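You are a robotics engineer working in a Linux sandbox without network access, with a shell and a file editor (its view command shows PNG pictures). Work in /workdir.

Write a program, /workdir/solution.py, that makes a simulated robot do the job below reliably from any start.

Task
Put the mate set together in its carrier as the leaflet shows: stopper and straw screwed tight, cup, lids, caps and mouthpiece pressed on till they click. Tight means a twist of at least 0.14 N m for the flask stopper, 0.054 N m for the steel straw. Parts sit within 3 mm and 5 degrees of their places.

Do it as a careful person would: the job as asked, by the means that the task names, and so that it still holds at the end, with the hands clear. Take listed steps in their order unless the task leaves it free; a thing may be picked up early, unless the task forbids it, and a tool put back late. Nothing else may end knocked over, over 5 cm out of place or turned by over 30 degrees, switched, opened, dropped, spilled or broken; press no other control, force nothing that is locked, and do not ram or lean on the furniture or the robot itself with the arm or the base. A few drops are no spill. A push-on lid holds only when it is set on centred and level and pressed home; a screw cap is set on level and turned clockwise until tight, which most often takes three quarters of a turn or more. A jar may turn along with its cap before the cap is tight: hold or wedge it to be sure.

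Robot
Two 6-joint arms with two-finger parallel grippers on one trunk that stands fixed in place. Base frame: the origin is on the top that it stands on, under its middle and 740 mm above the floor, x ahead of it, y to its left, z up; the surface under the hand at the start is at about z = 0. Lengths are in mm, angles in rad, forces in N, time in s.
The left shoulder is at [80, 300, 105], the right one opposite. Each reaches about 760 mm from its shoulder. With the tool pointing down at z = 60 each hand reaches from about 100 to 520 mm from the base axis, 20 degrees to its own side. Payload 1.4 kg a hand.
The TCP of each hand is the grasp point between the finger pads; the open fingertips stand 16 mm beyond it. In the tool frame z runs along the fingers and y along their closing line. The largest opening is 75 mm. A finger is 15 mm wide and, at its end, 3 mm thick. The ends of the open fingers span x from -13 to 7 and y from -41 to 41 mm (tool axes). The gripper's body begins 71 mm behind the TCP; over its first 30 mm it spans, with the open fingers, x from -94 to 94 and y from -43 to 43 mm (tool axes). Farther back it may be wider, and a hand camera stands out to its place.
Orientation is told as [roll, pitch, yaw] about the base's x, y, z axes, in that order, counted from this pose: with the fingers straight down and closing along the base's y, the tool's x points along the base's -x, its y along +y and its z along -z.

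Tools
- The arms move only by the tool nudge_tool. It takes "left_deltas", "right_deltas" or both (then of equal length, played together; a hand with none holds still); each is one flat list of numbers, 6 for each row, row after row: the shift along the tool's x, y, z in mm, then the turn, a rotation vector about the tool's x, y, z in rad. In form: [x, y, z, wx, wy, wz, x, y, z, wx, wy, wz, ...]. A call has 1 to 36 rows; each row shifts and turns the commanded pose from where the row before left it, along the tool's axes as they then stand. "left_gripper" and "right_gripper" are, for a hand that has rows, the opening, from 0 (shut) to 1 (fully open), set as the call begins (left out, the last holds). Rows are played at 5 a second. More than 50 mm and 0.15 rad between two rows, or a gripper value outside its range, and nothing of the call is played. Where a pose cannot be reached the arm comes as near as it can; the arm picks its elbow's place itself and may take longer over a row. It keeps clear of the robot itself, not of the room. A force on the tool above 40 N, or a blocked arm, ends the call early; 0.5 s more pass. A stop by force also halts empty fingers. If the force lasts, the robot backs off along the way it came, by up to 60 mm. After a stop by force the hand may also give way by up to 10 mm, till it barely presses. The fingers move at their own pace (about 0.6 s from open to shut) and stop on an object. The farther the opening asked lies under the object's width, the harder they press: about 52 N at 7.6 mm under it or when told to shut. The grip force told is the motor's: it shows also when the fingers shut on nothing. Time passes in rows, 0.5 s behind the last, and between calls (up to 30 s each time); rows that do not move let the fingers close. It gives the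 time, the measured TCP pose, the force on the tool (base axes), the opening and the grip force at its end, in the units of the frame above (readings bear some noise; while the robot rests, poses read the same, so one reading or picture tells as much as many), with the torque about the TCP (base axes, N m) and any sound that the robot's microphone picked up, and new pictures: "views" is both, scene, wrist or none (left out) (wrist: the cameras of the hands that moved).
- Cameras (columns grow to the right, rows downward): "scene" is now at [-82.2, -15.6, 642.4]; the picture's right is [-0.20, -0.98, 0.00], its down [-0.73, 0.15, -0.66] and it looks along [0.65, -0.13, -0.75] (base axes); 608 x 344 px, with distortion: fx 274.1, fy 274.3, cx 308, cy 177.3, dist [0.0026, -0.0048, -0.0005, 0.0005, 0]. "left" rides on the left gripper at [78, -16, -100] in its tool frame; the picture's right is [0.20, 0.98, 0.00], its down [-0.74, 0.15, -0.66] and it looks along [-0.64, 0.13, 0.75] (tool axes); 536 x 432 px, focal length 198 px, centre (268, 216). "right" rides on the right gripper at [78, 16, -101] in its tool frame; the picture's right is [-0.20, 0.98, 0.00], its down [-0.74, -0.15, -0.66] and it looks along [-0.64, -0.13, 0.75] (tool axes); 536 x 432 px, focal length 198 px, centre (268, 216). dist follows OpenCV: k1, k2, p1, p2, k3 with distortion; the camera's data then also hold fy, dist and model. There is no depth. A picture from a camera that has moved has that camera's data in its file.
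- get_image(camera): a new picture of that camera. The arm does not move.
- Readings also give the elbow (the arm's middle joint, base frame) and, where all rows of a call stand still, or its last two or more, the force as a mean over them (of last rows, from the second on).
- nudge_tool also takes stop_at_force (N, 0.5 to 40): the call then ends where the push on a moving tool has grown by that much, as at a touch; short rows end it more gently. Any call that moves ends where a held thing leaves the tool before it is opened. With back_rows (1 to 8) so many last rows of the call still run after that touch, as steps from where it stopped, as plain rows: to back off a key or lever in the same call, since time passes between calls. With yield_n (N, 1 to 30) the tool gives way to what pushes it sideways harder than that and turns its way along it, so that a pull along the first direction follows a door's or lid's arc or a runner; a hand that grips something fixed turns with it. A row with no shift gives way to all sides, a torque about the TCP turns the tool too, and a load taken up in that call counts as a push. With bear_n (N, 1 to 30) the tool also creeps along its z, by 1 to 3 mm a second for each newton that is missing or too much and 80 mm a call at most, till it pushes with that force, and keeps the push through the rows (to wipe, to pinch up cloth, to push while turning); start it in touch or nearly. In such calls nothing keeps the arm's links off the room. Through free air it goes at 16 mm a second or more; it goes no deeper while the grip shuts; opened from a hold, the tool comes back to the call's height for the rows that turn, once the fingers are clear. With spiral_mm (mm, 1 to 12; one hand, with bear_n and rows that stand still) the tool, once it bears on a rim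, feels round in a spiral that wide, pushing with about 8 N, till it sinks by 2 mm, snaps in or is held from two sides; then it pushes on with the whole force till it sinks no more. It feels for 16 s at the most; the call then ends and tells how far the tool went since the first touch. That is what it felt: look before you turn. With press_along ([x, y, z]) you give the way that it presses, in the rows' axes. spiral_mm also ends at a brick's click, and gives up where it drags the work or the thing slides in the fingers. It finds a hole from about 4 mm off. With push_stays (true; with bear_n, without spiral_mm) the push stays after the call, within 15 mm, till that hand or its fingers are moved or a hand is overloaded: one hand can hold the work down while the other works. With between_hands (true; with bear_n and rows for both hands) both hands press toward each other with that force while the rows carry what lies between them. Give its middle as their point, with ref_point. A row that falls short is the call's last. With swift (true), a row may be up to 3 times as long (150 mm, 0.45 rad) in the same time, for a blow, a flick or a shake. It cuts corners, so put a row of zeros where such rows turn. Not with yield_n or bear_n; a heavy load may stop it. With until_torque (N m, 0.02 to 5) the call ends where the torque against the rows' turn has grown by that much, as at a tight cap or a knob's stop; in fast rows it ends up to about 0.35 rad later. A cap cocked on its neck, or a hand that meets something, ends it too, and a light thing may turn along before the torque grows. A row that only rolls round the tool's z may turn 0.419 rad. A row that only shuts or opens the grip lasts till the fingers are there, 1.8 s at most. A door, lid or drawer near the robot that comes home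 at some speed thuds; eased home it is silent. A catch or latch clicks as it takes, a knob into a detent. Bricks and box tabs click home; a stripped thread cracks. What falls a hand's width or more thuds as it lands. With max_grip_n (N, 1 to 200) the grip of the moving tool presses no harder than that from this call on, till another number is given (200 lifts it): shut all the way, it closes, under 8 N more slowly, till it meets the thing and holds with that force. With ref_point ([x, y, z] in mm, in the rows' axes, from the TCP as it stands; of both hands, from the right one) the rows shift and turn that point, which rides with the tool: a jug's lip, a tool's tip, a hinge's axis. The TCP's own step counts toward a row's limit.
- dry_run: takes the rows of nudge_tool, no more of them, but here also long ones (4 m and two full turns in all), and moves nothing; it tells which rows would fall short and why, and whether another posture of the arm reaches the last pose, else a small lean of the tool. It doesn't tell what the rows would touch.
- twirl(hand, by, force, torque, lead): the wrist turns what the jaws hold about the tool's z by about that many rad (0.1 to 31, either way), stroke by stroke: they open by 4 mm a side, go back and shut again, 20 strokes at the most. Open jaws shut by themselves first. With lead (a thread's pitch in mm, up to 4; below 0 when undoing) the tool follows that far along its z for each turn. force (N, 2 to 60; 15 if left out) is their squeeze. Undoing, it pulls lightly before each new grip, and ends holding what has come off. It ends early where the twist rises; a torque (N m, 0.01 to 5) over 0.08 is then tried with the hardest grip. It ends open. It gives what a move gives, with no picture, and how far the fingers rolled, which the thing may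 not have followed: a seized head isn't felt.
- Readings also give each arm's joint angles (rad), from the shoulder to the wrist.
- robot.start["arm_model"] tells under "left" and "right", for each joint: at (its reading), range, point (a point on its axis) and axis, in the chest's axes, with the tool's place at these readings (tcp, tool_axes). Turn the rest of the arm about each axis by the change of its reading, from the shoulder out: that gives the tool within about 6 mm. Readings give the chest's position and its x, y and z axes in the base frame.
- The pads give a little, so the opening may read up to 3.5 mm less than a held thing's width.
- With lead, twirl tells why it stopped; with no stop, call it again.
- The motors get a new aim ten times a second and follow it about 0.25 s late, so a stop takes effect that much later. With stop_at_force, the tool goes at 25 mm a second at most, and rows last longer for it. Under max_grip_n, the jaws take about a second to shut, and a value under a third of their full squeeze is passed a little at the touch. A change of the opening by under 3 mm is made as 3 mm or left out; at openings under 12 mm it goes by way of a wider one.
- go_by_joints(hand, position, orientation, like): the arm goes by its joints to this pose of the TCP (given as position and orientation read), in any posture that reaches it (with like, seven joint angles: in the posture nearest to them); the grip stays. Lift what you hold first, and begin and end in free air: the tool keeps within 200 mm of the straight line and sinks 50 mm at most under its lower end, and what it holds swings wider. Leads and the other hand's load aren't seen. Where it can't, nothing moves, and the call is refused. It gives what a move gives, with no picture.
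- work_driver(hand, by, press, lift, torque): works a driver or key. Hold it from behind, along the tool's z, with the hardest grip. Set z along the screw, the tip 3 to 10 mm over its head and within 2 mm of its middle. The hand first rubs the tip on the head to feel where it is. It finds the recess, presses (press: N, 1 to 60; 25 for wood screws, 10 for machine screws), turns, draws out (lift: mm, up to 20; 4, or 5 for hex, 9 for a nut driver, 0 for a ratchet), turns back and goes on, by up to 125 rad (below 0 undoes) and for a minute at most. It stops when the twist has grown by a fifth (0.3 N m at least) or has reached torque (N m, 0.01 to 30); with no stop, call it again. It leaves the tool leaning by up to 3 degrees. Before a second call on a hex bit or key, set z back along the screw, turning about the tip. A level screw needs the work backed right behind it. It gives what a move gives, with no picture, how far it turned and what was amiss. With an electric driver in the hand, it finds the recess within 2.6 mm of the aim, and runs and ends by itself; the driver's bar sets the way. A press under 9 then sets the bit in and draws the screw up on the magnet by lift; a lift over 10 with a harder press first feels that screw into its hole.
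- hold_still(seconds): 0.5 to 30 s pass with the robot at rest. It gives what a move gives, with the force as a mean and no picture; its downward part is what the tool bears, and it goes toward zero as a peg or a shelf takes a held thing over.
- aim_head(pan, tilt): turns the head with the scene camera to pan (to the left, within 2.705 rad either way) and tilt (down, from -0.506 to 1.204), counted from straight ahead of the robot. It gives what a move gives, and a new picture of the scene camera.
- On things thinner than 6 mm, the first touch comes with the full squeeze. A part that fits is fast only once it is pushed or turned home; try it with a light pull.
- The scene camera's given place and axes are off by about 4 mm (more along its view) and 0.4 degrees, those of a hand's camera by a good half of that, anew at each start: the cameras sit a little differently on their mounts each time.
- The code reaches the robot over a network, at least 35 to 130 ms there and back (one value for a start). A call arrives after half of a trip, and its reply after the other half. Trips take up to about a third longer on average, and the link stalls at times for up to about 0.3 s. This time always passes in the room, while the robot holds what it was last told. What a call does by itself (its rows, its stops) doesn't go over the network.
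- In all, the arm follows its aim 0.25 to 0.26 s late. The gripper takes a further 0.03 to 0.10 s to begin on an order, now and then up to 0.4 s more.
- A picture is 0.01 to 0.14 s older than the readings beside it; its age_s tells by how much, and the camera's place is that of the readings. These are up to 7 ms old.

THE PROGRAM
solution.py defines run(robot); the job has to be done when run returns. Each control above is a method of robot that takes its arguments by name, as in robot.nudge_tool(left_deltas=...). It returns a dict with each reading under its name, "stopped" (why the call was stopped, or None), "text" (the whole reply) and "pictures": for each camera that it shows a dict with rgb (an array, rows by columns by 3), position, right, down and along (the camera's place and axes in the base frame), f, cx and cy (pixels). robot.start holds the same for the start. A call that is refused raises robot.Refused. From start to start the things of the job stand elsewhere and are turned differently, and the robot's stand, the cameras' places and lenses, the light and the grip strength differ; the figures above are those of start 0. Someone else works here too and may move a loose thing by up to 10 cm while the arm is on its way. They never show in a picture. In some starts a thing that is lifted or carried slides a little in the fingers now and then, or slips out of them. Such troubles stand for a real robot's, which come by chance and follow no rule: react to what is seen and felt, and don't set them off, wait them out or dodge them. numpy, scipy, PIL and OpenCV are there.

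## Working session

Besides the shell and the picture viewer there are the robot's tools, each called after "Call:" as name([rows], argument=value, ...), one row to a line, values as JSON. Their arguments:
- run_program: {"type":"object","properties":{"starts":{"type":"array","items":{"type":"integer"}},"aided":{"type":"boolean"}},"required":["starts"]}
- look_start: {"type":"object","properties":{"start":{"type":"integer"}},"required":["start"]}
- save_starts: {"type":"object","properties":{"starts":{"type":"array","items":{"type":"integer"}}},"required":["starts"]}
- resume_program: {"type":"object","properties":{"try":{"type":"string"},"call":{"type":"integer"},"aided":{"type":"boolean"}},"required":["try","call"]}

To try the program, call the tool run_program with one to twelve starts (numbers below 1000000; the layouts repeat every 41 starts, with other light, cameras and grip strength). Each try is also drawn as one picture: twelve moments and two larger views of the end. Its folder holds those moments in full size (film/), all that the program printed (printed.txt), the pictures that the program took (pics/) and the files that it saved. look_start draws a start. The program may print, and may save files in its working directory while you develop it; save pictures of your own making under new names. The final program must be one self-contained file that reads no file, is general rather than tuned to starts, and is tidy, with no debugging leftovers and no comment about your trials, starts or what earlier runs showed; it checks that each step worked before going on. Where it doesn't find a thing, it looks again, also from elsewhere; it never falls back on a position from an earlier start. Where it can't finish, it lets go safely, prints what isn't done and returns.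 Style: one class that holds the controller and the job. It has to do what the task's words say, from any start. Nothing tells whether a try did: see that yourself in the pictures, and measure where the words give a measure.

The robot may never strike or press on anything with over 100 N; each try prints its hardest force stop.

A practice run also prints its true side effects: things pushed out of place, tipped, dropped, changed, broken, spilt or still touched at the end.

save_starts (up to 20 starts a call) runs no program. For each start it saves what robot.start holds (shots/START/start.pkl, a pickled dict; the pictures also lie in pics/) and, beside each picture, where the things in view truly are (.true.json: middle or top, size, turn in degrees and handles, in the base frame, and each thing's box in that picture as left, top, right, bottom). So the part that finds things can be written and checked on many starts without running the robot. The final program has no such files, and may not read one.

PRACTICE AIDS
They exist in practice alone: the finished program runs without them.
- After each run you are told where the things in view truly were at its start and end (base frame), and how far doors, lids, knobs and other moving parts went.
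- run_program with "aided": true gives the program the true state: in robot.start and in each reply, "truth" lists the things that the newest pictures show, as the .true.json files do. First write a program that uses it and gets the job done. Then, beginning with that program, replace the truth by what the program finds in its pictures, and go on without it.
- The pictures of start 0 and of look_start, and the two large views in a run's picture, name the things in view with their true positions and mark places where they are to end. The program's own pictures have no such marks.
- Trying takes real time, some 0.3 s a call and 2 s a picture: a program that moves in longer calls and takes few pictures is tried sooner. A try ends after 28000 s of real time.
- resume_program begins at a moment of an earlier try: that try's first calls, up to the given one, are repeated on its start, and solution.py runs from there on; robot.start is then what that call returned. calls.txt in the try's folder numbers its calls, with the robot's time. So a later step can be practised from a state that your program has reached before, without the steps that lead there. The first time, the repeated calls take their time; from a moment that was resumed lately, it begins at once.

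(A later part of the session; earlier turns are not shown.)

```bash
cd /workdir && cat src/10_geometry.py src/20_shapes.py src/22_parts.py
```

```text
"""Puts the mate set together in its carrier, in the order of the leaflet.

One Kalman filter holds the errors of both arms, of the three cameras and the places of all things.  It is fed by
fitting the known shapes of the things to the edges in the pictures.  Hand poses are (x, y, z, yaw, tilt) in the
corrected base frame; lengths are in mm and angles in rad.
"""
import re
from types import SimpleNamespace

import cv2
import numpy as np
from scipy.linalg import block_diag
from scipy.spatial import ConvexHull
from scipy.spatial.transform import Rotation

DEG = np.pi / 180
UP = np.array([0.0, 0.0, 1.0])
CIRCLE = np.array([[np.cos(angle), np.sin(angle), 0] for angle in np.arange(12) * np.pi / 6])


# ---------------------------------------------------------------------------------------------------------- geometry

def unit(v):
    return v / (np.linalg.norm(v, axis=-1, keepdims=True) + 1e-12)


def spin(axis, angle):
    """Rotation matrices about the x (0), y (1) or z (2) axis."""
    i, j = (axis + 1) % 3, (axis + 2) % 3
    m = np.zeros(np.shape(angle) + (3, 3))
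    m[..., axis, axis] = 1
    m[..., i, i] = m[..., j, j] = np.cos(angle)
    m[..., j, i] = np.sin(angle)
    m[..., i, j] = -m[..., j, i]
    return m


def frame(position=(0, 0, 0), axes=None):
    """4 x 4 frames from positions and rotation matrices."""
    position = np.asarray(position, float)
    t = np.zeros(position.shape[:-1] + (4, 4))
    t[..., :3, :3] = np.eye(3) if axes is None else axes
    t[..., :3, 3] = position
    t[..., 3, 3] = 1
    return t


def standing(x, y, yaw=0.0):
    return frame([x, y, 0], spin(2, yaw))


def displaced(step):
    """The frames of shifts followed by rotation vectors."""
    return frame(step[..., :3], Rotation.from_rotvec(step[..., 3:]).as_matrix())


def rotation_vector(axes):
    return Rotation.from_matrix(axes).as_rotvec()


def to_world(t, points):
    return np.asarray(points, float) @ t[:3, :3].T + t[:3, 3]


def to_local(t, points):
    return (np.asarray(points, float) - t[:3, 3]) @ t[:3, :3]


def heading(t):
    return np.arctan2(t[1, 0], t[0, 0])


def bearing_of(place):
    return float(np.arctan2(place[1], place[0]))


def wrapped(angle, period=2 * np.pi):
    return (angle + period / 2) % period - period / 2


def squared_up(axes):
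    u, _, v = np.linalg.svd(axes)
    return u @ v


def corners(low, high):
    return np.array([[x, y, z] for x in (low[0], high[0]) for y in (low[1], high[1]) for z in (low[2], high[2])], float)


# --------------------------------------------------------------------------------------------------------- the robot

HANDS = {"left": 1, "right": -1}
OTHER = {"left": "right", "right": "left"}
FINGERS_DOWN = np.diag([-1.0, 1.0, -1.0])
UPPER_ARM, FOREARM, CRANK = 264.0, np.hypot(245, 60), np.arctan2(60, 245)
WRIST_LINK, TOOL_OFFSET = 74.0, np.array([44.0, 0.0, 166.3])
JOINT_LOW = np.array([-2.0, -1.536, 0.35, -1.536, -1.536, -2.059])
JOINT_HIGH = np.array([2.0, 2.059, 3.054, 1.536, 1.536, 2.059])
STIFFNESS = np.array([80, 80, 80, 10, 10, 10]) * 1000.0
BACKLASH = np.array([0.008, 0.02, 0.02, 0.018, 0.012, 0.01])
WIDEST = 75.0
MOUNTS = {hand: frame([78, -16 * side, -100.5], squared_up(np.array(
    [[0.202 * side, 0.979, 0], [-0.739, 0.152 * side, -0.657], [-0.643, 0.133 * side, 0.754]]).T))
    for hand, side in HANDS.items()}


def arm_base(hand):
    return np.array([60.0, 299.9 * HANDS[hand], 105.0])


def tool_frame(pose):
    """Tool frames of poses (x, y, z, yaw, tilt); the tilt swings the fingers from straight down toward the yaw."""
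    pose = np.asarray(pose, float)
    return frame(pose[..., :3], spin(2, pose[..., 3]) @ spin(1, -pose[..., 4]) @ FINGERS_DOWN)


def pose_of(t):
    yaw = np.arctan2(-t[0, 1], t[1, 1])
    along = t[0, 2] * np.cos(yaw) + t[1, 2] * np.sin(yaw)
    return np.r_[t[:3, 3], yaw, np.arctan2(along, -t[2, 2])]


def link_frames(hand, q):
    """Frames of the upper arm, the forearm, the wrist and the tool at the joint angles q."""
    swing = spin(2, q[..., 0])
    pitch = np.cumsum(q[..., 1:4], axis=-1)
    upper, fore, wrist = (swing @ spin(1, pitch[..., k]) for k in range(3))
    shoulder = arm_base(hand) + 20 * swing[..., 0]
    elbow = shoulder + UPPER_ARM * upper[..., 2]
    knuckle = elbow + fore @ [-60, 0, 245] + WRIST_LINK * wrist[..., 2]
    tool = wrist @ spin(0, q[..., 4]) @ spin(2, q[..., 5])
    return frame(shoulder, upper), frame(elbow, fore), frame(knuckle, wrist), frame(knuckle + tool @ TOOL_OFFSET, tool)


def joint_angles(hand, t):
    """Joint angles for tool frames; beyond the arm's reach the elbow comes out stretched past its limit."""
    knuckle = t[..., :3, 3] - t[..., :3, :3] @ TOOL_OFFSET - arm_base(hand)
    swing = np.arctan2(knuckle[..., 1], knuckle[..., 0])
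    m = spin(2, -swing) @ t[..., :3, :3]
    pitch = np.arctan2(m[..., 0, 2], m[..., 2, 2]) % (2 * np.pi)
    out = np.hypot(knuckle[..., 0], knuckle[..., 1]) - 20 - WRIST_LINK * np.sin(pitch)
    up = knuckle[..., 2] - WRIST_LINK * np.cos(pitch)
    bend = np.arccos(np.clip((out ** 2 + up ** 2 - UPPER_ARM ** 2 - FOREARM ** 2) / (2 * UPPER_ARM * FOREARM), -1, 1))
    lift = np.arctan2(out, up) - np.arctan2(FOREARM * np.sin(bend), UPPER_ARM + FOREARM * np.cos(bend))
    return np.stack([swing, lift, bend + CRANK, pitch - lift - bend - CRANK, -np.arcsin(np.clip(m[..., 1, 2], -1, 1)),
                     np.arctan2(m[..., 1, 0], m[..., 1, 1])], -1)


def deflections(hand, q):
    """How far the command must lie from the joint angles q for each newton that the TCP pushes down."""
    heights = link_frames(hand, q[..., None, :] + 1e-4 * np.eye(7, 6))[3][..., 2, 3]
    return (heights[..., 6:] - heights[..., :6]) / 1e-4 / STIFFNESS


def gravity_loads(q):
    """The share of a typical load that each joint bears at the joint angles q."""
    pitch = np.cumsum(q[..., 1:4], axis=-1)
    wrist, elbow = np.sin(pitch[..., 2]), np.sin(pitch[..., 1] - CRANK)
    none = np.zeros_like(wrist)
    return np.stack([none, 1.6 * np.sin(pitch[..., 0]) + elbow + 0.2 * wrist - 1.5, elbow + 0.2 * wrist - 1,
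                     wrist - 0.4, np.tanh(8 * np.sin(q[..., 4])), none], -1)


def chain_of_balls(start, end, radius, count):
    return np.c_[np.linspace(start, end, count), np.full(count, radius)]


ARM_BALLS = (
    chain_of_balls([0, 0, 70], [0, 0, UPPER_ARM], 42, 6),
    np.r_[chain_of_balls([-25, 0, -5], [-60, 0, 0], 44, 2), chain_of_balls([-60, 0, 45], [-60, 0, 245], 36, 7)],
    np.r_[chain_of_balls([-70, 0, 0], [0, 0, 0], 37, 3), chain_of_balls([-25, 0, -40], [0, 0, -40], 34, 2)])
FINGER_BALLS = np.array([
    [6, 1.5, 12, 2.5], [0, 1.5, 14, 2.5], [-8, 1.5, 9, 2.5], [6, 2, 3, 3], [-4, 2, 2, 3], [-16, 2, -1, 3],
    [5, 3, -6, 3.5], [-8, 2.5, -8, 3.5], [-21, 2.5, -10, 3.5], [4, 4, -15, 4.5], [-11, 4, -17, 4.5], [-27, 4, -19, 4.5],
    [3, 6, -25, 6.5], [-13, 6, -27, 6.5], [-32, 6, -29, 6.5], [1, 9, -37, 9], [-18, 9, -39, 9], [-38, 9, -41, 9],
    [-1, 12, -54, 12.5], [-20, 12, -56, 12.5], [-38, 12, -58, 12.5], [-56, 12, -62, 12.5], [2, 17, -69, 9],
    [-70, 17, -70, 10], [-85, 17, -74, 10]], float)
PALM_BALLS = np.array([[x, y, -78, 14] for x in (-4, -23, -43, -63, -82) for y in (-38, -19, 0, 19, 38)]
                      + [[-44, 0, -108, 33], [-44, 0, -138, 33]], float)
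FINGER_BLOCKS = (
    np.array([[9, 0, 13], [0, 0, 17], [-9, 0, 11], [-20, 0, -2], [9, 2, 13], [0, 3, 17], [9, 7.5, -13], [9, 0, -13],
              [-27, 4, -13], [-27, 0, -13]], float),
    np.array([[9, 7.5, -13], [9, 0, -13], [-27, 4, -13], [-27, 0, -13], [10, 24, -54], [10, 3, -56], [10, 24, -72],
              [10, 3, -72], [-68, 0, -72], [-68, 24, -72], [-46, 0, -37]], float))


def hand_blocks(hand, opening):
    """Convex blocks that make up the gripper, in the tool frame."""
    half = opening / 2
    fingers = [(block + [0, half, 0]) * [1, side, 1] for block in FINGER_BLOCKS for side in (1, -1)]
    palm = [corners([-88, -52, -88], [-10, 44, -65]), corners([-40, -24 - half, -77], [8, 36 - half, -64]),
            corners([-92, half - 36, -77], [-40, 24 + half, -64]), corners([-75, -36, -166], [-12, 32, -86])]
    return fingers + [block * [1, -HANDS[hand], 1] for block in palm]


def hand_balls(hand, opening):
    """Balls (x, y, z, radius) that cover the gripper and its camera, in the tool frame."""
    finger = FINGER_BALLS + [0, opening / 2, 0, 0]
    lens = MOUNTS[hand][:3, 3] - 10 * MOUNTS[hand][:3, 2]
    return np.r_[finger, finger * [1, -1, 1, 1], PALM_BALLS, chain_of_balls([-10, 0, -132], lens, 9, 6), [np.r_[lens, 22]]]


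def prism(x, y, top, radius=0.0, length=0.0, width=0.0, yaw=0.0, foot=-1000.0):
    """An upright obstacle whose plan is a rectangle of these half sides, grown by the radius."""
    return [x, y, np.cos(yaw), np.sin(yaw), length, width, radius, foot, top]


def prism_gaps(centres, radii, girths, prisms, enough):
    """Gaps, up to enough, between balls and the nearest prism; a girth sweeps a ball round a level circle."""
    points = centres.reshape(-1, 3)
    radii, girths = (np.broadcast_to(v, centres.shape[:-1]).ravel() for v in (radii, girths))
    gaps = np.full(len(points), enough, float)
    prisms = np.reshape(prisms, (-1, 9))
    reach = radii + girths + enough
    low, high = points.T - reach, points.T + reach
    span = np.hypot(prisms[:, 4], prisms[:, 5]) + prisms[:, 6]
    first, last = np.c_[prisms[:, :2] - span[:, None], prisms[:, 7]], np.c_[prisms[:, :2] + span[:, None], prisms[:, 8]]
    for k in np.flatnonzero((first < high.max(1)).all(1) & (last > low.min(1)).all(1)):
        near = np.flatnonzero((low[2] < last[k, 2]) & (low[1] < last[k, 1]) & (high[1] > first[k, 1])
                              & (low[0] < last[k, 0]) & (high[0] > first[k, 0]))
        if len(near):
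            x, y, cos, sin, length, width, rounding, foot, top = prisms[k]
            dx, dy, z = (points[near] - [x, y, 0]).T
            along, across = np.abs(dx * cos + dy * sin) - length, np.abs(dy * cos - dx * sin) - width
            level = np.hypot(np.maximum(along, 0), np.maximum(across, 0)) + np.minimum(np.maximum(along, across), 0)
            level, height = level - rounding - girths[near], np.maximum(z - top, foot - z)
            gap = np.hypot(np.maximum(level, 0), np.maximum(height, 0)) + np.minimum(np.maximum(level, height), 0)
            gaps[near] = np.minimum(gaps[near], gap - radii[near])
    return gaps.reshape(centres.shape[:-1])


BODY_BALLS = np.concatenate([chain_of_balls([0, 0, 10], [0, 0, 60], 56, 2), chain_of_balls([0, 0, 90], [-160, 0, 480], 28, 14)]
                            + [chain_of_balls([60, 300 * side, 20], [70, 300 * side, 125], 50, 4) for side in HANDS.values()])
PLAY = np.array([0.15, 0.15, 0.2, 0.2, 0.2, 0.15]) * DEG
FIXTURES = [prism(0, 0, 90, 56), prism(-5, 0, 700, 38)] + [
    obstacle for side in HANDS.values() for obstacle in (prism(60, 300 * side, 160, 58), prism(60, 300 * side, 20, 0, 38, 102))]

# -------------------------------------------------------------------------------------------------------- the things

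STUFFS = ("any", "steel", "mirror", "white", "black", "red", "green", "yellow", "blue", "olive", "brass", "teak", "pine", "edge", "speck")


def edge_samples(points, tangents, normals, inward, stuffs, marked):
    """Rows of point, tangent, normal and way into each of the two faces, their stuffs, and whether the crease shows."""
    columns = [points, tangents, normals[0], inward[0], normals[1], inward[1], [STUFFS.index(s) for s in stuffs], [marked]]
    return np.concatenate([np.broadcast_to(c, (len(points), np.shape(c)[-1])) for c in columns], 1)


def ring_samples(before, at, after, stuffs, centre=(0, 0, 0)):
    """Samples of the circle at a corner (radius, height) of an outline that has the material on its left."""
    angle = np.linspace(0, 2 * np.pi, int(14 + 0.9 * at[0]), endpoint=False) + at[1]
    out = np.c_[np.cos(angle), np.sin(angle), 0 * angle]
    first, second = unit(np.subtract(at, before)), unit(np.subtract(after, at))
    return edge_samples(centre + at[0] * out + at[1] * UP, np.cross(UP, out),
                        [way[1] * out - way[0] * UP for way in (first, second)],
                        [way[0] * out + way[1] * UP for way in (-first, second)],
                        stuffs, first @ second < 0.3 or stuffs[0] != stuffs[1])


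def block_samples(points, stuff, pitch):
    """Samples of the edges of the convex hull of the points."""
    hull = ConvexHull(points)
    samples = []
    for face, (triangle, neighbours) in enumerate(zip(hull.simplices, hull.neighbors)):
        for k, other in enumerate(neighbours):
            normals = hull.equations[[face, other], :3]
            if other > face and normals[0] @ normals[1] < 0.98:
                a, b = points[np.delete(triangle, k)]
                count = int(np.linalg.norm(b - a) / pitch) + 1
                inward = unit(normals * (normals[0] @ normals[1]) - normals[::-1])
                samples.append(edge_samples(a + (b - a) * (np.arange(count)[:, None] + 0.5) / count, unit(b - a), normals,
                                            inward, (stuff, stuff), normals[0] @ normals[1] < 0.3))
    return np.concatenate(samples)


def border_samples(path, normal, stuffs, pitch):
    """Samples of a path on a face with this normal that has the first stuff on its left, the second on its right."""
    samples = []
    for a, b in zip(np.array(path[:-1], float), np.array(path[1:], float)):
        count, left = int(np.linalg.norm(b - a) / pitch), unit(np.cross(normal, b - a))
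        points = a + (b - a) * (np.arange(count)[:, None] + 1) / (count + 1)
        samples.append(edge_samples(points, unit(b - a), [normal, normal], [left, -left], stuffs, True))
    return np.concatenate(samples)


def patch_samples(t, length, width, stuffs, pitch):
    """Samples of a rectangle of these half sides in the plane of the frame t, with the first stuff inside."""
    path = to_world(t, [[x * length, y * width, 0] for x, y in ((1, 1), (-1, 1), (-1, -1), (1, -1), (1, 1))])
    return border_samples(path, t[:3, 2], stuffs, pitch)


def planes_of(points):
    return np.unique(ConvexHull(points).equations.round(6), axis=0)


def shape(outline=(), blocks=(), stuff="any", marks=(), pitch=9.0, prisms=None, probe=None):
    """A thing made of a turned part, outlined by rows (radius, height, stuff from there on), and of convex blocks."""
    profile = np.array([row[:2] for row in outline], float).reshape(-1, 2)
    samples = list(marks) + [ring_samples(a[:2], b[:2], c[:2], (a[2], b[2]))
                             for a, b, c in zip(outline, outline[1:], outline[2:]) if b[2] != "any" or c[0] > 0]
    solids = [planes_of(block) for block in blocks]
    for block in blocks:
        rows = block_samples(block, stuff, pitch)
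        for planes in solids:
            for face in (6, 12):
                probes = rows[:, :3] + 0.3 * rows[:, face:face + 3] + rows[:, face + 3:face + 6]
                rows = rows[(probes @ planes[:, :3].T + planes[:, 3]).max(1) > 0]
        samples.append(rows)
    edges = np.concatenate(samples)
    radius, height = np.hypot(edges[:, 0], edges[:, 1]).max(), edges[:, 2].max()
    return SimpleNamespace(profile=profile, stuffs=[row[2] for row in outline[:-1]], blocks=blocks, solids=solids, edges=edges,
                           radius=radius, height=height, probe=probe, prisms=prisms or [prism(0, 0, height, radius)])


def plate(planes, outline):
    """The corners of an upright plate at these x, with an outline of rows (half width, height)."""
    return np.array([[x, side * y, z] for x in planes for side in (1, -1) for y, z in outline], float)


def tin(colour, radius, height, label, bore):
    return shape([(0, 0, "steel"), (radius, 0, "steel"), (radius, 5.5, colour), (radius, label[0], "white"),
                  (radius, label[1], colour), (radius, height - 6, "steel"), (radius, height - 1.2, "steel"),
                  (radius - 1, height - 0.2, "steel"), (bore + 0.7, height - 0.2, "steel"), (bore, height - 1.2, "mirror"),
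                  (bore, height - 20, "any"), (0, height - 20)], probe=(colour, (0, 0, 22), (0.7 * radius,) * 2, radius))


def lid(colour, radius, shoulder, spout):
    return shape([(0, 0, colour), (radius - 3.5, 0, colour), (radius - 3.5, 6, colour), (radius, 6, colour), (radius, 16.1, colour),
                  (shoulder, 28.1, colour), (spout, 28.1, colour), (spout, 39.2, colour), (spout - 1, 40.2, colour),
                  (spout - 2.1, 40.2, "any"), (spout - 2.1, 25, "any"), (0, 25)], probe=(colour, (0, 0, 16), (radius,) * 2, 0))


def cap(colour, radius):
    return shape([(0, 0, colour), (radius, 0, colour), (radius, 15.3, colour), (radius - 1.5, 16.8, colour), (0, 16.8)],
                 probe=(colour, (0, 0, 9), (radius,) * 2, 0))


def open_fingers(side):
    """The outline of the open fingers as their own camera sees it."""
    lines = [([[-4.3, -36.6, 12.9], [-28.3, -37.5, -14.1], [-43.3, -38.1, -33.1]], -1),
             ([[7.7, -39.8, 9.9], [7.7, -43.9, -13.1], [8.7, -57.2, -48.1]], 1),
             ([[-4.3, 36.7, 12.9], [-28.3, 37.7, -14.1], [-43.3, 38.7, -33.1]], 1),
             ([[7.7, 40.1, 9.9], [7.7, 44.2, -13.1], [8.7, 57.8, -48.1]], -1)]
    marks = []
    for line, way in lines:
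        line, inward = np.multiply(line, [1, -side, 1]), [0, -side * way, 0]
        marks += [edge_samples(np.linspace(a, b, 12)[1:-1], unit(b - a), [[1, 0, 0], [-1, 0, 0]], [inward] * 2, ["steel"] * 2, False)
                  for a, b in zip(line, line[1:])]
    return shape(marks=marks)


DECK, SLOT = 36.1, 146.5
POCKETS = {"flask": (-124.8, 30.1), "yerba tin": (-46.4, 28.0), "sugar tin": (24.1, 23.1), "mate cup": (92.6, 25.7)}
YAWS = {"carrier": (0, np.pi), "holder": (0, np.pi), "leaflet": (-2.1, -1.0)}
SHEET = frame([0, -94.5, 1], spin(0, 63.2 * DEG))
SHAPES = {
    "carrier": shape(
        blocks=[corners([-171, -47.8, 0], [171, 47.8, DECK])]
        + [plate((171 * end, 182 * end), [(47.8, 0), (47.8, 59), (36, 73)]) for end in (1, -1)],
        marks=[ring_samples((r + 1, DECK), (r, DECK), (r, 0), ("teak", "any"), (x, 0, 0)) for x, r in POCKETS.values()]
        + [patch_samples(frame([SLOT, 0, DECK]), 5.4, 12.4, ("any", "teak"), 3.5)],
        stuff="teak", pitch=11, probe=("teak", (0, 0, 25), (190, 55), 0),
        prisms=[prism(0, 0, DECK, 0, 182, 48), prism(176.5, 0, 74, 0, 5.5, 48), prism(-176.5, 0, 74, 0, 5.5, 48)]),
    "leaflet": shape(
        blocks=[to_world(SHEET, corners([-210, 0, -2], [210, 295, 0]))], stuff="white", pitch=30, probe=("teak", (101, -73, 44), (95, 24), 0),
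        marks=[patch_samples(SHEET @ frame([101, 48, 0]), 92, 24, ("teak", "white"), 9)],
        prisms=[prism(0, 0.25 * z, z + 30, 0, 210, 97 - 0.25 * z) for z in range(0, 260, 30)]),
    "holder": shape(
        blocks=[corners([-29.8, -74.4, 0], [29.8, 74.4, 29.6])], stuff="pine", probe=("pine", (0, 0, 18), (34, 80), 0),
        marks=[patch_samples(frame([0, 49.8, 29.6]), 5.8, 12.8, ("black", "pine"), 3)], prisms=[prism(0, 0, 30, 0, 30, 75)]),
    "flask": shape(
        [(0, 0, "steel"), (28.8, 0, "steel"), (28.8, 13.9, "red"), (28.8, 149.6, "steel"), (28.8, 155.8, "steel"),
         (22.4, 155.8, "steel"), (22.4, 182.8, "steel"), (20.4, 184.7, "steel"), (17, 184.7, "mirror"), (17, 150, "any"), (0, 150)],
        probe=("red", (0, 0, 70), (28, 28), 29)),
    "yerba tin": tin("green", 27, 99.5, (44, 76), 24),
    "sugar tin": tin("yellow", 22, 77.6, (34.6, 58.5), 19.6),
    "mate cup": shape(
        [(0, 0, "olive"), (23.7, 0, "olive"), (23.8, 24, "olive"), (26.9, 36, "olive"), (28.3, 48, "olive"), (28.2, 60, "olive"),
         (26.2, 75.4, "steel"), (26.5, 85.4, "steel"), (24.5, 87.4, "steel"), (21.3, 87.4, "mirror"), (21.3, 30, "any"), (0, 30)],
        probe=("olive", (0, 0, 40), (26, 26), 27)),
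    "green lid": lid("green", 26.9, 14.6, 9.45),
    "yellow lid": lid("yellow", 22, 12.1, 6.95),
    "stopper": shape(
        [(0, 0, "black"), (15.3, 0, "black"), (15.3, 13, "black"), (18.7, 13, "black"), (18.7, 26.5, "black"), (17.5, 30, "black"),
         (7.9, 30, "red"), (7.9, 30.6, "red"), (0, 30.6)], probe=("red", (0, 0, 30), (8, 8), 0)),
    "green cap": cap("green", 13.35),
    "yellow cap": cap("yellow", 11),
    "steel cup": shape([(0, 0, "black"), (29, 0, "black"), (29, 3.8, "steel"), (29, 48.2, "steel"), (26, 52.6, "mirror"), (0, 52.6)],
                       probe=("edge", (0, 0, 51), (27.5, 27.5), 0)),
    "filter": shape(
        [(0, 38, "steel"), (6.95, 38, "steel"), (6.95, 50.8, "steel"), (6.1, 51.6, "steel"), (4.05, 51.6, "black"), (4.05, 42, "any"), (0, 42)],
        blocks=[np.r_[plate((-3.2, 3.2), [(7.7, 0), (11.3, 4.9), (11.3, 29.5), (6, 38)]),
                      plate((-4.2, 4.2), [(7.2, 1), (10.3, 5.2), (10.3, 29.2), (5.5, 37)])]],
        stuff="steel", pitch=4, probe=("speck", (0, 0, 51), (5, 5), 0)),
    "straw": shape(
        [(0, 0, "steel"), (3.95, 0, "steel"), (3.95, 65.3, "brass"), (7.2, 68.8, "brass"), (7.2, 86.9, "brass"), (3.95, 89.9, "steel"),
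         (3.95, 111.7, "brass"), (5.9, 111.7, "brass"), (5.9, 114.8, "brass"), (3.95, 114.8, "steel"), (3.95, 126.5, "steel"),
         (3, 127.5, "steel"), (0, 127.5)]),
    "mouthpiece": shape([(0, 0, "blue"), (6.75, 0, "blue"), (6.75, 16.1, "blue"), (5, 24, "steel"), (0, 24)],
                        probe=("blue", (0, 0, 12), (7, 7), 0)),
    **{hand: open_fingers(side) for hand, side in HANDS.items()}}
STORED = {"straw": frame([0, 0, 8]), "mouthpiece": frame([0, -50, 30])}
ALIKE = (("carrier",), ("flask",), ("leaflet",), ("holder",), ("mate cup",), ("yerba tin", "green lid", "green cap"),
         ("sugar tin", "yellow lid", "yellow cap"), ("stopper",), ("steel cup",), ("filter",))
LANDMARKS = [name for group in ALIKE[:-2] for name in group]
FOUND, SEEN, GONE = 0.6, 0.3, 0.22
TOURS = ([[330, 200, 250, -0.6, 0.5], [330, 90, 250, -1.3, 0.55], [380, 260, 250, 0.35, 0.62], [290, 480, 250, 0.55, 0.5]],
         [[400, 420, 260, -0.9, 0.7], [230, 130, 250, -1.2, 0.45], [440, 380, 250, 0.2, 0.7], [200, 500, 250, 1.2, 0.45]])


def contours(form, eye):
    """The edge samples of a shape that face an eye, given in the shape's frame, with its turned part's silhouette."""
    samples = [form.edges]
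    out = unit(eye * [1, 1, 0])
    for (r0, z0), (r1, z1), stuff in zip(form.profile, form.profile[1:], form.stuffs):
        cosine = (r0 + (eye[2] - z0) * (r1 - r0) / max(z1 - z0, 1e-6)) / max(np.hypot(*eye[:2]), 1e-6)
        count = int((z1 - z0) / (2.2 + form.height / 40) + 0.5)
        if count > 0 and abs(cosine) < 0.97:
            for side in (1, -1):
                radial = cosine * out + side * np.sqrt(1 - cosine ** 2) * np.cross(UP, out)
                line = (r1 - r0) * radial + (z1 - z0) * UP
                normal = unit((z1 - z0) * radial - (r1 - r0) * UP)
                points = r0 * radial + z0 * UP + line * (np.arange(count)[:, None] + 0.5) / count
                samples.append(edge_samples(points, unit(line), [normal + 0.2 * unit(eye - points), normal - 0.2 * unit(eye - points)],
                                            [-normal, -normal], (stuff, stuff), False))
    samples = np.concatenate(samples)
    sight = unit(eye - samples[:, :3])
    facing = np.c_[np.sum(samples[:, 6:9] * sight, 1), np.sum(samples[:, 12:15] * sight, 1)] > 0.02
    samples[:, 18:20] *= facing
    return samples[(facing[:, 0] != facing[:, 1]) | (facing.all(1) & (samples[:, 20] > 0))]


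def behind_planes(planes, eye, points):
    """Whether the lines from the eye to the points pass through a convex block."""
    start = planes[:, :3] @ eye + planes[:, 3]
    rate = (points - eye) @ planes[:, :3].T + 1e-9
    share = -start / rate
    return np.where(rate < 0, share, 0).max(1).clip(0) < np.where(rate > 0, share, 1).min(1).clip(None, 1)


def behind_shape(form, eye, points):
    """Whether a shape hides the points from the eye; all in the shape's frame."""
    hidden = np.zeros(len(points), bool)
    for planes in form.solids:
        hidden |= behind_planes(planes, eye, points)
    if len(form.profile):
        (r0, z0), (r1, z1) = form.profile[:-1].T, form.profile[1:].T
        rise = np.where(z1 == z0, 1e-3, z1 - z0)
        ray = (points - eye)[:, :, None]
        radius, growth = r0 + (eye[2] - z0) * (r1 - r0) / rise, ray[:, 2] * (r1 - r0) / rise
        a = ray[:, 0] ** 2 + ray[:, 1] ** 2 - growth ** 2 + 1e-9
        b = ray[:, 0] * eye[0] + ray[:, 1] * eye[1] - radius * growth
        root = b ** 2 - a * (eye[0] ** 2 + eye[1] ** 2 - radius ** 2)
        for sign in (1, -1):
            share = (sign * np.sqrt(np.abs(root)) - b) / a
            part = (eye[2] + share * ray[:, 2] - z0) / rise
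            hidden |= ((root > 0) & (share > 0) & (share < 1) & (part >= 0) & (part <= 1)).any(1)
    return hidden


def part(base, height, depth, grip, squeeze, tilt, fit="loose", rest=0.0, twist=0.0, pitch=0.0, x=0.0):
    """A part sits on its base at the height, after entering by the depth; unfastened, it rests higher.

    It is pinched at (height, width), best with the hand at this tilt.  A screwed one is tight at the twist.
    """
    return SimpleNamespace(base=base, seat=frame([x, 0, height]), depth=depth, grip=grip, squeeze=squeeze, tilt=tilt, fit=fit,
                           rest=rest, twist=twist, pitch=pitch)


def resting_place(base, seat, depth=0.0):
    return SimpleNamespace(base=base, seat=seat, depth=depth, rest=0.0)


def pinching(name, t, yaw, tilt):
    """The poses, at these yaws and tilts, that have the fingertips' pinch point on the axis of a part at the frame t."""
    poses = np.stack(np.broadcast_arrays(*to_world(t, [0, 0, PARTS[name].grip[0]]), yaw, tilt), -1)
    poses[..., :3] -= PINCH * tool_frame(poses)[..., :3, 2]
    return poses


def pocketed(x, grip, squeeze, tilt):
    return part("carrier", FLOOR, DECK - FLOOR, grip, squeeze, tilt, x=x)


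FLOOR = 14.0
PARTS = {
    "sugar tin": pocketed(POCKETS["sugar tin"][0], (60, 44), 25, 0.3),
    "yerba tin": pocketed(POCKETS["yerba tin"][0], (77, 54), 25, 0.35),
    "flask": pocketed(POCKETS["flask"][0], (127, 57.6), 60, 0.6),
    "filter": pocketed(SLOT, (45.5, 13.9), 25, 0.3),
    "mate cup": pocketed(POCKETS["mate cup"][0], (57, 56.5), 25, 0.3),
    "straw": part("filter", 44.2, 7.4, (75, 14.4), 35, 0.1, "screw", 3.4, 0.054, 1.1),
    "stopper": part("flask", 171.2, 13.5, (23.5, 37.4), 35, 0.5, "screw", 9.0, 0.14, 3.0),
    "yellow lid": part("sugar tin", 71.4, 6.2, (16.3, 44), 45, 0.2, "push", 1.0),
    "green lid": part("yerba tin", 93.3, 6.2, (16.3, 53.8), 45, 0.2, "push", 1.0),
    "steel cup": part("flask", 157.0, 27.7, (34, 58), 40, 0.5, "push", 1.0),
    "mouthpiece": part("straw", 114.8, 12.7, (11, 13.5), 35, 0.4, "push", 9.0),
    "yellow cap": part("yellow lid", 29.0, 11.2, (10.8, 22), 35, 0.2, "push", 1.0),
    "green cap": part("green lid", 29.0, 11.2, (10.8, 26.7), 35, 0.2, "push", 1.0)}
STEPS = (("sugar tin", "yerba tin", "flask"), ("filter", "mate cup"), ("straw", "stopper"), ("yellow lid", "green lid"),
         ("steel cup",), ("mouthpiece", "yellow cap", "green cap"))
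TILTS, SWINGS = np.arange(0, 1.35, 0.1), np.arange(-1.8, 1.81, 0.2)
FIRMEST, PINCH = 36.0, 11.0
```

```bash
cd /workdir && cat src/25_pictures.py src/30_state.py
```

```text
# ---------------------------------------------------------------------------------------------------------- pictures

GAMMA = 2.2


def ramp(value, start, end):
    return np.clip((value - start) / (end - start), 0, 1)


def stuff_odds(image, field):
    """For each stuff, how well each pixel's colour suits it; the table serves to balance the white."""
    image = image + 6
    light = image.sum(-1)
    pale = image[::3, ::3][light[::3, ::3] > np.median(light)]
    white = np.median(pale / pale.sum(-1, keepdims=True), 0) * np.median(pale.sum(-1)) / [1.05, 1, 0.91]
    hue, depth, value = cv2.split(cv2.cvtColor((image / white).astype(np.float32), cv2.COLOR_RGB2HSV))
    hue = (hue + 30) % 360 - 30

    vivid = ramp(depth + 0.8 * value, 1.02, 1.14)

    def tint(low, high, soft):
        return ramp(hue, low - soft, low) * ramp(hue, high + soft, high)

    around = cv2.medianBlur((100 * value).clip(0, 255).astype(np.uint8), 15) / 100 + 0.01
    odds = {"edge": field[..., 0] + field[..., 2],
            "speck": cv2.dilate(ramp(value / around, 0.9, 0.55), np.ones((3, 3))),
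            "white": ramp(depth, 0.45, 0.3) * ramp(value, 0.35, 0.5),
            "black": ramp(value, 0.55, 0.35) * ramp(depth * value, 0.2, 0.12),
            "red": tint(-5, 16, 4) * ramp(depth, 0.3, 0.5) * ramp(value, 0.2, 0.35),
            "green": tint(70, 130, 16) * ramp(depth, 0.12, 0.28),
            "yellow": tint(30 + 10 * np.minimum(depth, 0.6), 46, 2.5) * vivid * ramp(depth, 0.12, 0.22)
            * ramp(value + ramp(depth, 0.7, 0.9) * ramp(hue, 44, 40) / 4, 0.5, 0.75),
            "blue": tint(188, 210, 10) * ramp(depth, 0.1, 0.25) * ramp(value, 0.1, 0.35),
            "olive": tint(40, 55, 4) * ramp(depth, 0.3, 0.48) * ramp(value, 0.95, 0.75),
            "brass": tint(30, 46, 5) * ramp(depth, 0.35, 0.6),
            "teak": tint(10, 26, 4) * ramp(depth, 0.22, 0.42),
            "pine": tint(28.5, 33, 3) * vivid * ramp(depth, 0.2, 0.35)}
    return {STUFFS.index(stuff): (255.4 * share).astype(np.uint8) for stuff, share in odds.items()}


def edge_field(image):
    """The products of the picture's gradients, which saturate at a clear edge."""
    dx, dy = (cv2.Sobel(image, cv2.CV_32F, *order, scale=1 / 8) for order in ((1, 0), (0, 1)))
    field = np.dstack([(dx * dx).sum(-1), (dx * dy).sum(-1), (dy * dy).sum(-1)])
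    return field / (field[..., :1] + field[..., 2:] + (3 + 0.012 * image.sum(-1, keepdims=True)) ** 2)


def new_view(camera, picture):
    """A picture made ready for fitting; its mount is the camera's told place."""
    image = cv2.GaussianBlur(picture["rgb"].astype(np.float32), (0, 0), 0.6)
    light = cv2.GaussianBlur((picture["rgb"].astype(np.float32) / 255) ** GAMMA, (0, 0), 0.6)
    field = edge_field(image)
    told = frame(picture["position"], squared_up(np.array([picture[key] for key in ("right", "down", "along")]).T))
    return SimpleNamespace(
        camera=camera, mount=told, light=light, odds=stuff_odds(image, field), field=field,
        focal=np.array([picture["f"], picture.get("fy", picture["f"])]), centre=np.array([picture["cx"], picture["cy"]]) - 0.5,
        warp=picture.get("dist"), spread={}, weight=1.0 if camera in HANDS else 0.5, size=np.array(image.shape[1::-1]))


def pixels(view, points):
    """Where points, given in the camera's frame, show in the picture."""
    flat = points[..., :2] / np.maximum(points[..., 2:], 1)
    if view.warp is not None:
        k1, k2, p1, p2 = view.warp[:4]
        squared = np.minimum(np.sum(flat ** 2, -1, keepdims=True), 3)
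        flat = flat * (1 + squared * (k1 + k2 * squared) + 2 * flat @ [[p2], [p1]]) + squared * [p2, p1]
    return flat * view.focal + view.centre


def in_picture(view, points):
    at = pixels(view, points)
    return (points[..., 2] > 25) & (at > 4).all(-1) & (at < view.size - 5).all(-1)


def sampled(image, places):
    flat = places.reshape(-1, places.shape[-2], 2).astype(np.float32)
    values = [cv2.remap(image, flat[k:k + 30000], None, cv2.INTER_LINEAR, borderMode=cv2.BORDER_REPLICATE)
              for k in range(0, len(flat), 30000)]
    return np.concatenate(values).reshape(places.shape[:-1] + image.shape[2:]) / np.float32(255 if image.dtype == np.uint8 else 1)


def traced(view, samples, t):
    """Edge samples of a thing at the frame t in the camera's frame, as they show in the picture.

    Gives their pixels, normals, pixel shifts per shift and turn of the thing, and the stuffs ahead and behind.
    """
    points = samples[:, :3]
    at = pixels(view, to_world(t, points))
    steps = [np.broadcast_to(axis, points.shape) for axis in np.eye(3)] + [np.cross(axis, points) for axis in np.eye(3)]
    rates = np.stack([(pixels(view, to_world(t, points + 0.001 * step)) - at) / 0.001 for step in steps], -1)
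    normal = unit(np.einsum("nij,nj->ni", rates[..., :3], samples[:, 3:6]))[:, ::-1] * [1, -1]
    stuffs = np.zeros((len(points), 2), int)
    for face in (0, 1):
        behind = np.einsum("ni,nij,nj->n", normal, rates[..., :3], samples[:, 9 + 6 * face:12 + 6 * face]) < 0
        rows = np.arange(len(points)), behind.astype(int)
        stuffs[rows] = np.maximum(stuffs[rows], samples[:, 18 + face])
    return SimpleNamespace(at=at, normal=normal, rates=rates, stuffs=stuffs)


def suiting(odds, trace, places, inset):
    """How well the colours on both sides of edges at these places suit the trace, and how much they set them off."""
    suits, sets_off = np.ones(places.shape[:-1], np.float32), np.zeros(places.shape[:-1], np.float32)
    for side, sign in enumerate((1, -1)):
        for stuff in np.unique(trace.stuffs[:, side]):
            if stuff in odds:
                rows = trace.stuffs[:, side] == stuff
                inside, outside = (sampled(odds[stuff], places[..., rows, :] + way * inset * trace.normal[rows]) for way in (sign, -sign))
                suits[..., rows] *= 0.15 + 0.85 * inside
                sets_off[..., rows] += (inside - outside) * (trace.stuffs[rows, 1 - side] != stuff)
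    return suits, sets_off


def blurred(view, trace, blur):
    """The edge field and the odds of the trace's stuffs, spread so that a rough place still scores."""
    blur = 1.35 ** round(np.log(blur) / np.log(1.35))
    if view.spread.get("blur") != blur:
        view.spread = {"blur": blur, "field": cv2.GaussianBlur(view.field, (0, 0), blur) * (1 + blur / 4)}
    for stuff in set(trace.stuffs.ravel()) & set(view.odds) - set(view.spread):
        view.spread[stuff] = cv2.GaussianBlur(view.odds[stuff], (0, 0), 0.6 * blur)
    return view.spread["field"], view.spread


def edge_scores(field, odds, trace, places, inset):
    """How well the picture bears out each edge of a trace at these places."""
    x, y = trace.normal.T
    across = np.c_[x * x - 0.7 * y * y, 3.4 * x * y, y * y - 0.7 * x * x].astype(np.float32)
    suits, sets_off = suiting(odds, trace, places, inset)
    return np.einsum("...ni,ni->...n", sampled(field, places), across) * suits + 0.5 * sets_off


def rough_step(view, trace, spread, rng):
    """The shift and turn, likely under the covariance spread, that best lays a trace on the picture's edges."""
    values, vectors = np.linalg.eigh(spread)
    root = vectors * np.sqrt(np.maximum(values, 0))
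    _, reach, axes = np.linalg.svd(np.einsum("ni,nij->nj", trace.normal, trace.rates) @ root, full_matrices=False)
    root, reach = root @ axes.T, reach / np.sqrt(len(trace.at)) + 1e-6
    blur, weight = max(reach[0] / 4, 1.0), 3 * min(len(trace.at), 40) ** 0.7
    tries = np.r_[np.zeros((1, 6)), 1.3 * rng.normal(size=(int(np.clip(150 * reach[0], 40, 1500)), 6))]
    for _ in range(int(np.log(blur) / np.log(1.35)) + 4):
        places = trace.at + np.einsum("nij,kj->kni", trace.rates, tries @ root.T)
        score = weight * edge_scores(*blurred(view, trace, blur), trace, places, 0.8 + blur).mean(1) - 0.5 * (tries ** 2).sum(1)
        best = tries[np.argsort(-score)[:12]]
        tries = np.r_[best, np.repeat(best, 20, 0) + rng.normal(size=(240, 6)) * np.minimum(0.7 * blur / reach, 0.6)]
        blur = max(blur / 1.35, 0.8)
    return root @ best[0]


def nearest_edges(view, trace, reach):
    """Offsets along the normals to the best edges near a trace, and how far each can be trusted."""
    offsets = np.arange(-reach - 1, reach + 1.1, 0.5)
    places = trace.at + offsets[:, None, None] * trace.normal
    along = trace.normal[:, ::-1] * [1, -1]
    light = sum(sampled(view.light, places + k * along) for k in (-1, 0, 1)) / 3
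    colours = 255 * light ** (1 / GAMMA)
    slope = np.linalg.norm(colours[2:] - colours[:-2], axis=-1)
    clear = slope ** 2 / (slope ** 2 + (3 + 0.012 * colours[1:-1].sum(-1)) ** 2)
    slope = np.linalg.norm(light[2:] - light[:-2], axis=-1) * 255
    suits, sets_off = suiting(view.odds, trace, places[2:-2], 1.5)
    before, peak, after = slope[:-2], slope[1:-1], slope[2:]
    trust = (peak >= before) & (peak > after)
    trust = trust * clear[1:-1] * suits * np.sqrt(peak / (slope.max(0) + 1e-6))
    pick = np.argmax(trust * (1 + sets_off) * np.exp(-0.5 * (offsets[2:-2, None] / reach) ** 2), 0), np.arange(len(trace.at))
    bend = np.minimum(before - 2 * peak + after, -1e-6)[pick]
    return offsets[2:-2][pick[0]] + 0.25 * np.clip((before - after)[pick] / bend, -1, 1), trust[pick]


def behind_balls(centres, radii, eye, points):
    rays, centres = points - eye, centres - eye
    length = np.linalg.norm(rays, axis=1, keepdims=True)
    ahead = (rays / length) @ centres.T
    nearest = np.clip(ahead, 0, length)
    return (np.sum(centres ** 2, 1) - 2 * nearest * ahead + nearest ** 2 < radii ** 2).any(1)

class Setback(Exception):
    """A step did not work out."""


class MateSetJob:
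    """The controller and the job."""

    def __init__(self, robot):
        self.robot = robot
        self.rng = np.random.default_rng(0)
        self.mean, self.cov, self.slots = np.zeros(0), np.zeros((0, 0)), {}
        self.things, self.missed, self.sounds, self.views, self.way_back = {}, set(), set(), [], None
        self.left, self.fastened, self.reason = list(PARTS), set(), None
        self.joints, self.opening, self.aim, self.mounts = {}, {}, {}, {}
        self.lag = {hand: np.zeros(6) for hand in HANDS}
        for hand in HANDS:
            self.add_unknowns((hand, "offset"), np.array([1.3, 1.2, 1.5, 2.0, 1.0, 2.5]) * DEG)
            self.add_unknowns((hand, "sag"), np.array([0, 0.25, 0.5, 0.6, 0.2, 0]) * DEG)
            self.add_unknowns((hand, "play"), PLAY)
            self.add_unknowns((hand, "base"), [7, 7, 7])
            self.add_unknowns((hand, "camera"), [1.7, 1.7, 2.9] + [0.18 * DEG] * 3)
        self.add_unknowns(("scene", "camera"), [4, 4, 7] + [0.45 * DEG] * 3)
        self.take_reading(robot.start)
        for hand in HANDS:
            self.aim[hand] = self.read_frame(hand)

    # ------------------------------------------------------------------------------------------------- the estimate

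    def add_unknowns(self, key, spread):
        """Gives the filter unknowns with mean zero and this spread, in place of earlier ones under the same key."""
        if key not in self.slots:
            self.slots[key] = slice(len(self.mean), len(self.mean) + len(spread))
            self.mean, self.cov = np.pad(self.mean, (0, len(spread))), np.pad(self.cov, (0, len(spread)))
        slot = self.slots[key]
        self.mean[slot] = self.cov[slot, :] = self.cov[:, slot] = 0
        self.loosen(key, spread)

    def loosen(self, key, spread):
        """Adds a spread, or a covariance, to that of some unknowns."""
        slot = self.slots[key]
        self.cov[slot, slot] += spread if np.ndim(spread) == 2 else np.diag(np.square(spread))

    def loosen_stack(self, name):
        """Allows for the part at the bottom of a stack having shifted or leaned in its pocket."""
        while name in PARTS and PARTS[name].base != "carrier":
            name = PARTS[name].base
        if name in PARTS:
            self.loosen(name, [0.5, 0.5, 0.3] + [0.02 if name == "filter" else 0.008] * 2 + [0])

    def slip_spread(self, name, slip):
        """The covariance of a held part that may have slid between the pads and swung about their closing line."""
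        closing = self.where(self.things[name].parent)[:3, 1] @ self.where(name)[:3, :3]
        along = np.outer(closing, closing)
        return block_diag((0.3 + slip) ** 2 * (np.eye(3) - 0.9 * along), (0.025 * slip) ** 2 * (along + 0.05 * np.eye(3)))

    def unknowns(self, key, state=None):
        return (self.mean if state is None else state)[..., self.slots[key]]

    def put(self, name, t, spread, parent=None):
        """Records that a thing is at the frame t and moves with the parent, a hand or another thing."""
        self.things[name] = SimpleNamespace(parent=parent, local=np.linalg.inv(self.where(parent)) @ t)
        self.add_unknowns(name, spread)
        self.missed.discard(name)

    def where(self, name, state=None):
        """The true frame of a hand or a thing."""
        if name is None:
            return np.eye(4)
        if name in HANDS:
            q = self.joints[name]
            t = link_frames(name, q + self.joint_errors(name, q, state))[3]
            t[..., :3, 3] += self.unknowns((name, "base"), state)
            return t
        thing = self.things[name]
        return self.where(thing.parent, state) @ thing.local @ displaced(self.unknowns(name, state))

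    def joint_errors(self, hand, q, state=None):
        offset, sag, play = (self.unknowns((hand, key), state) for key in ("offset", "sag", "play"))
        return offset + play + sag * gravity_loads(q)

    def true_joints(self, hand, t):
        return joint_angles(hand, frame(-self.unknowns((hand, "base"))) @ t)

    def read_joints(self, hand, t):
        """The joint angles that read when the tool is truly at the frames t."""
        q = self.true_joints(hand, t)
        return q - self.joint_errors(hand, q - self.joint_errors(hand, q))

    def command_for(self, hand, t, push=0.0):
        """The frames to command so that the tool truly comes to the frames t, and pushes down there."""
        q = self.read_joints(hand, t)
        return link_frames(hand, q + self.lag[hand] + push * deflections(hand, q))[3]

    def family(self, name):
        """A thing and all that moves with it."""
        return [name] + [member for child, thing in self.things.items() if thing.parent == name for member in self.family(child)]

    def held(self, hand):
        return next((name for name, thing in self.things.items() if thing.parent == hand), None)

    def read_frame(self, hand):
        axes = Rotation.from_euler("xyz", self.reading[hand + "_orientation"]).as_matrix() @ FINGERS_DOWN
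        return frame(self.reading[hand + "_position"], axes)

    def take_reading(self, reply):
        """Takes in a reply; the play of a joint is forgotten as the joint moves."""
        self.reading = reply
        self.sounds.update(re.findall("[a-z]+", reply.get("heard") or ""))
        for hand in HANDS:
            q = joint_angles(hand, self.read_frame(hand))
            kept = np.exp(-np.abs(q - self.joints.get(hand, q)).max() / 0.25)
            slot = self.slots[hand, "play"]
            self.mean[slot] *= kept
            self.cov[slot, :] *= kept
            self.cov[:, slot] *= kept
            self.loosen((hand, "play"), PLAY * np.sqrt(1 - kept ** 2))
            self.joints[hand], self.opening[hand] = q, reply[hand + "_opening"]
        return reply
```

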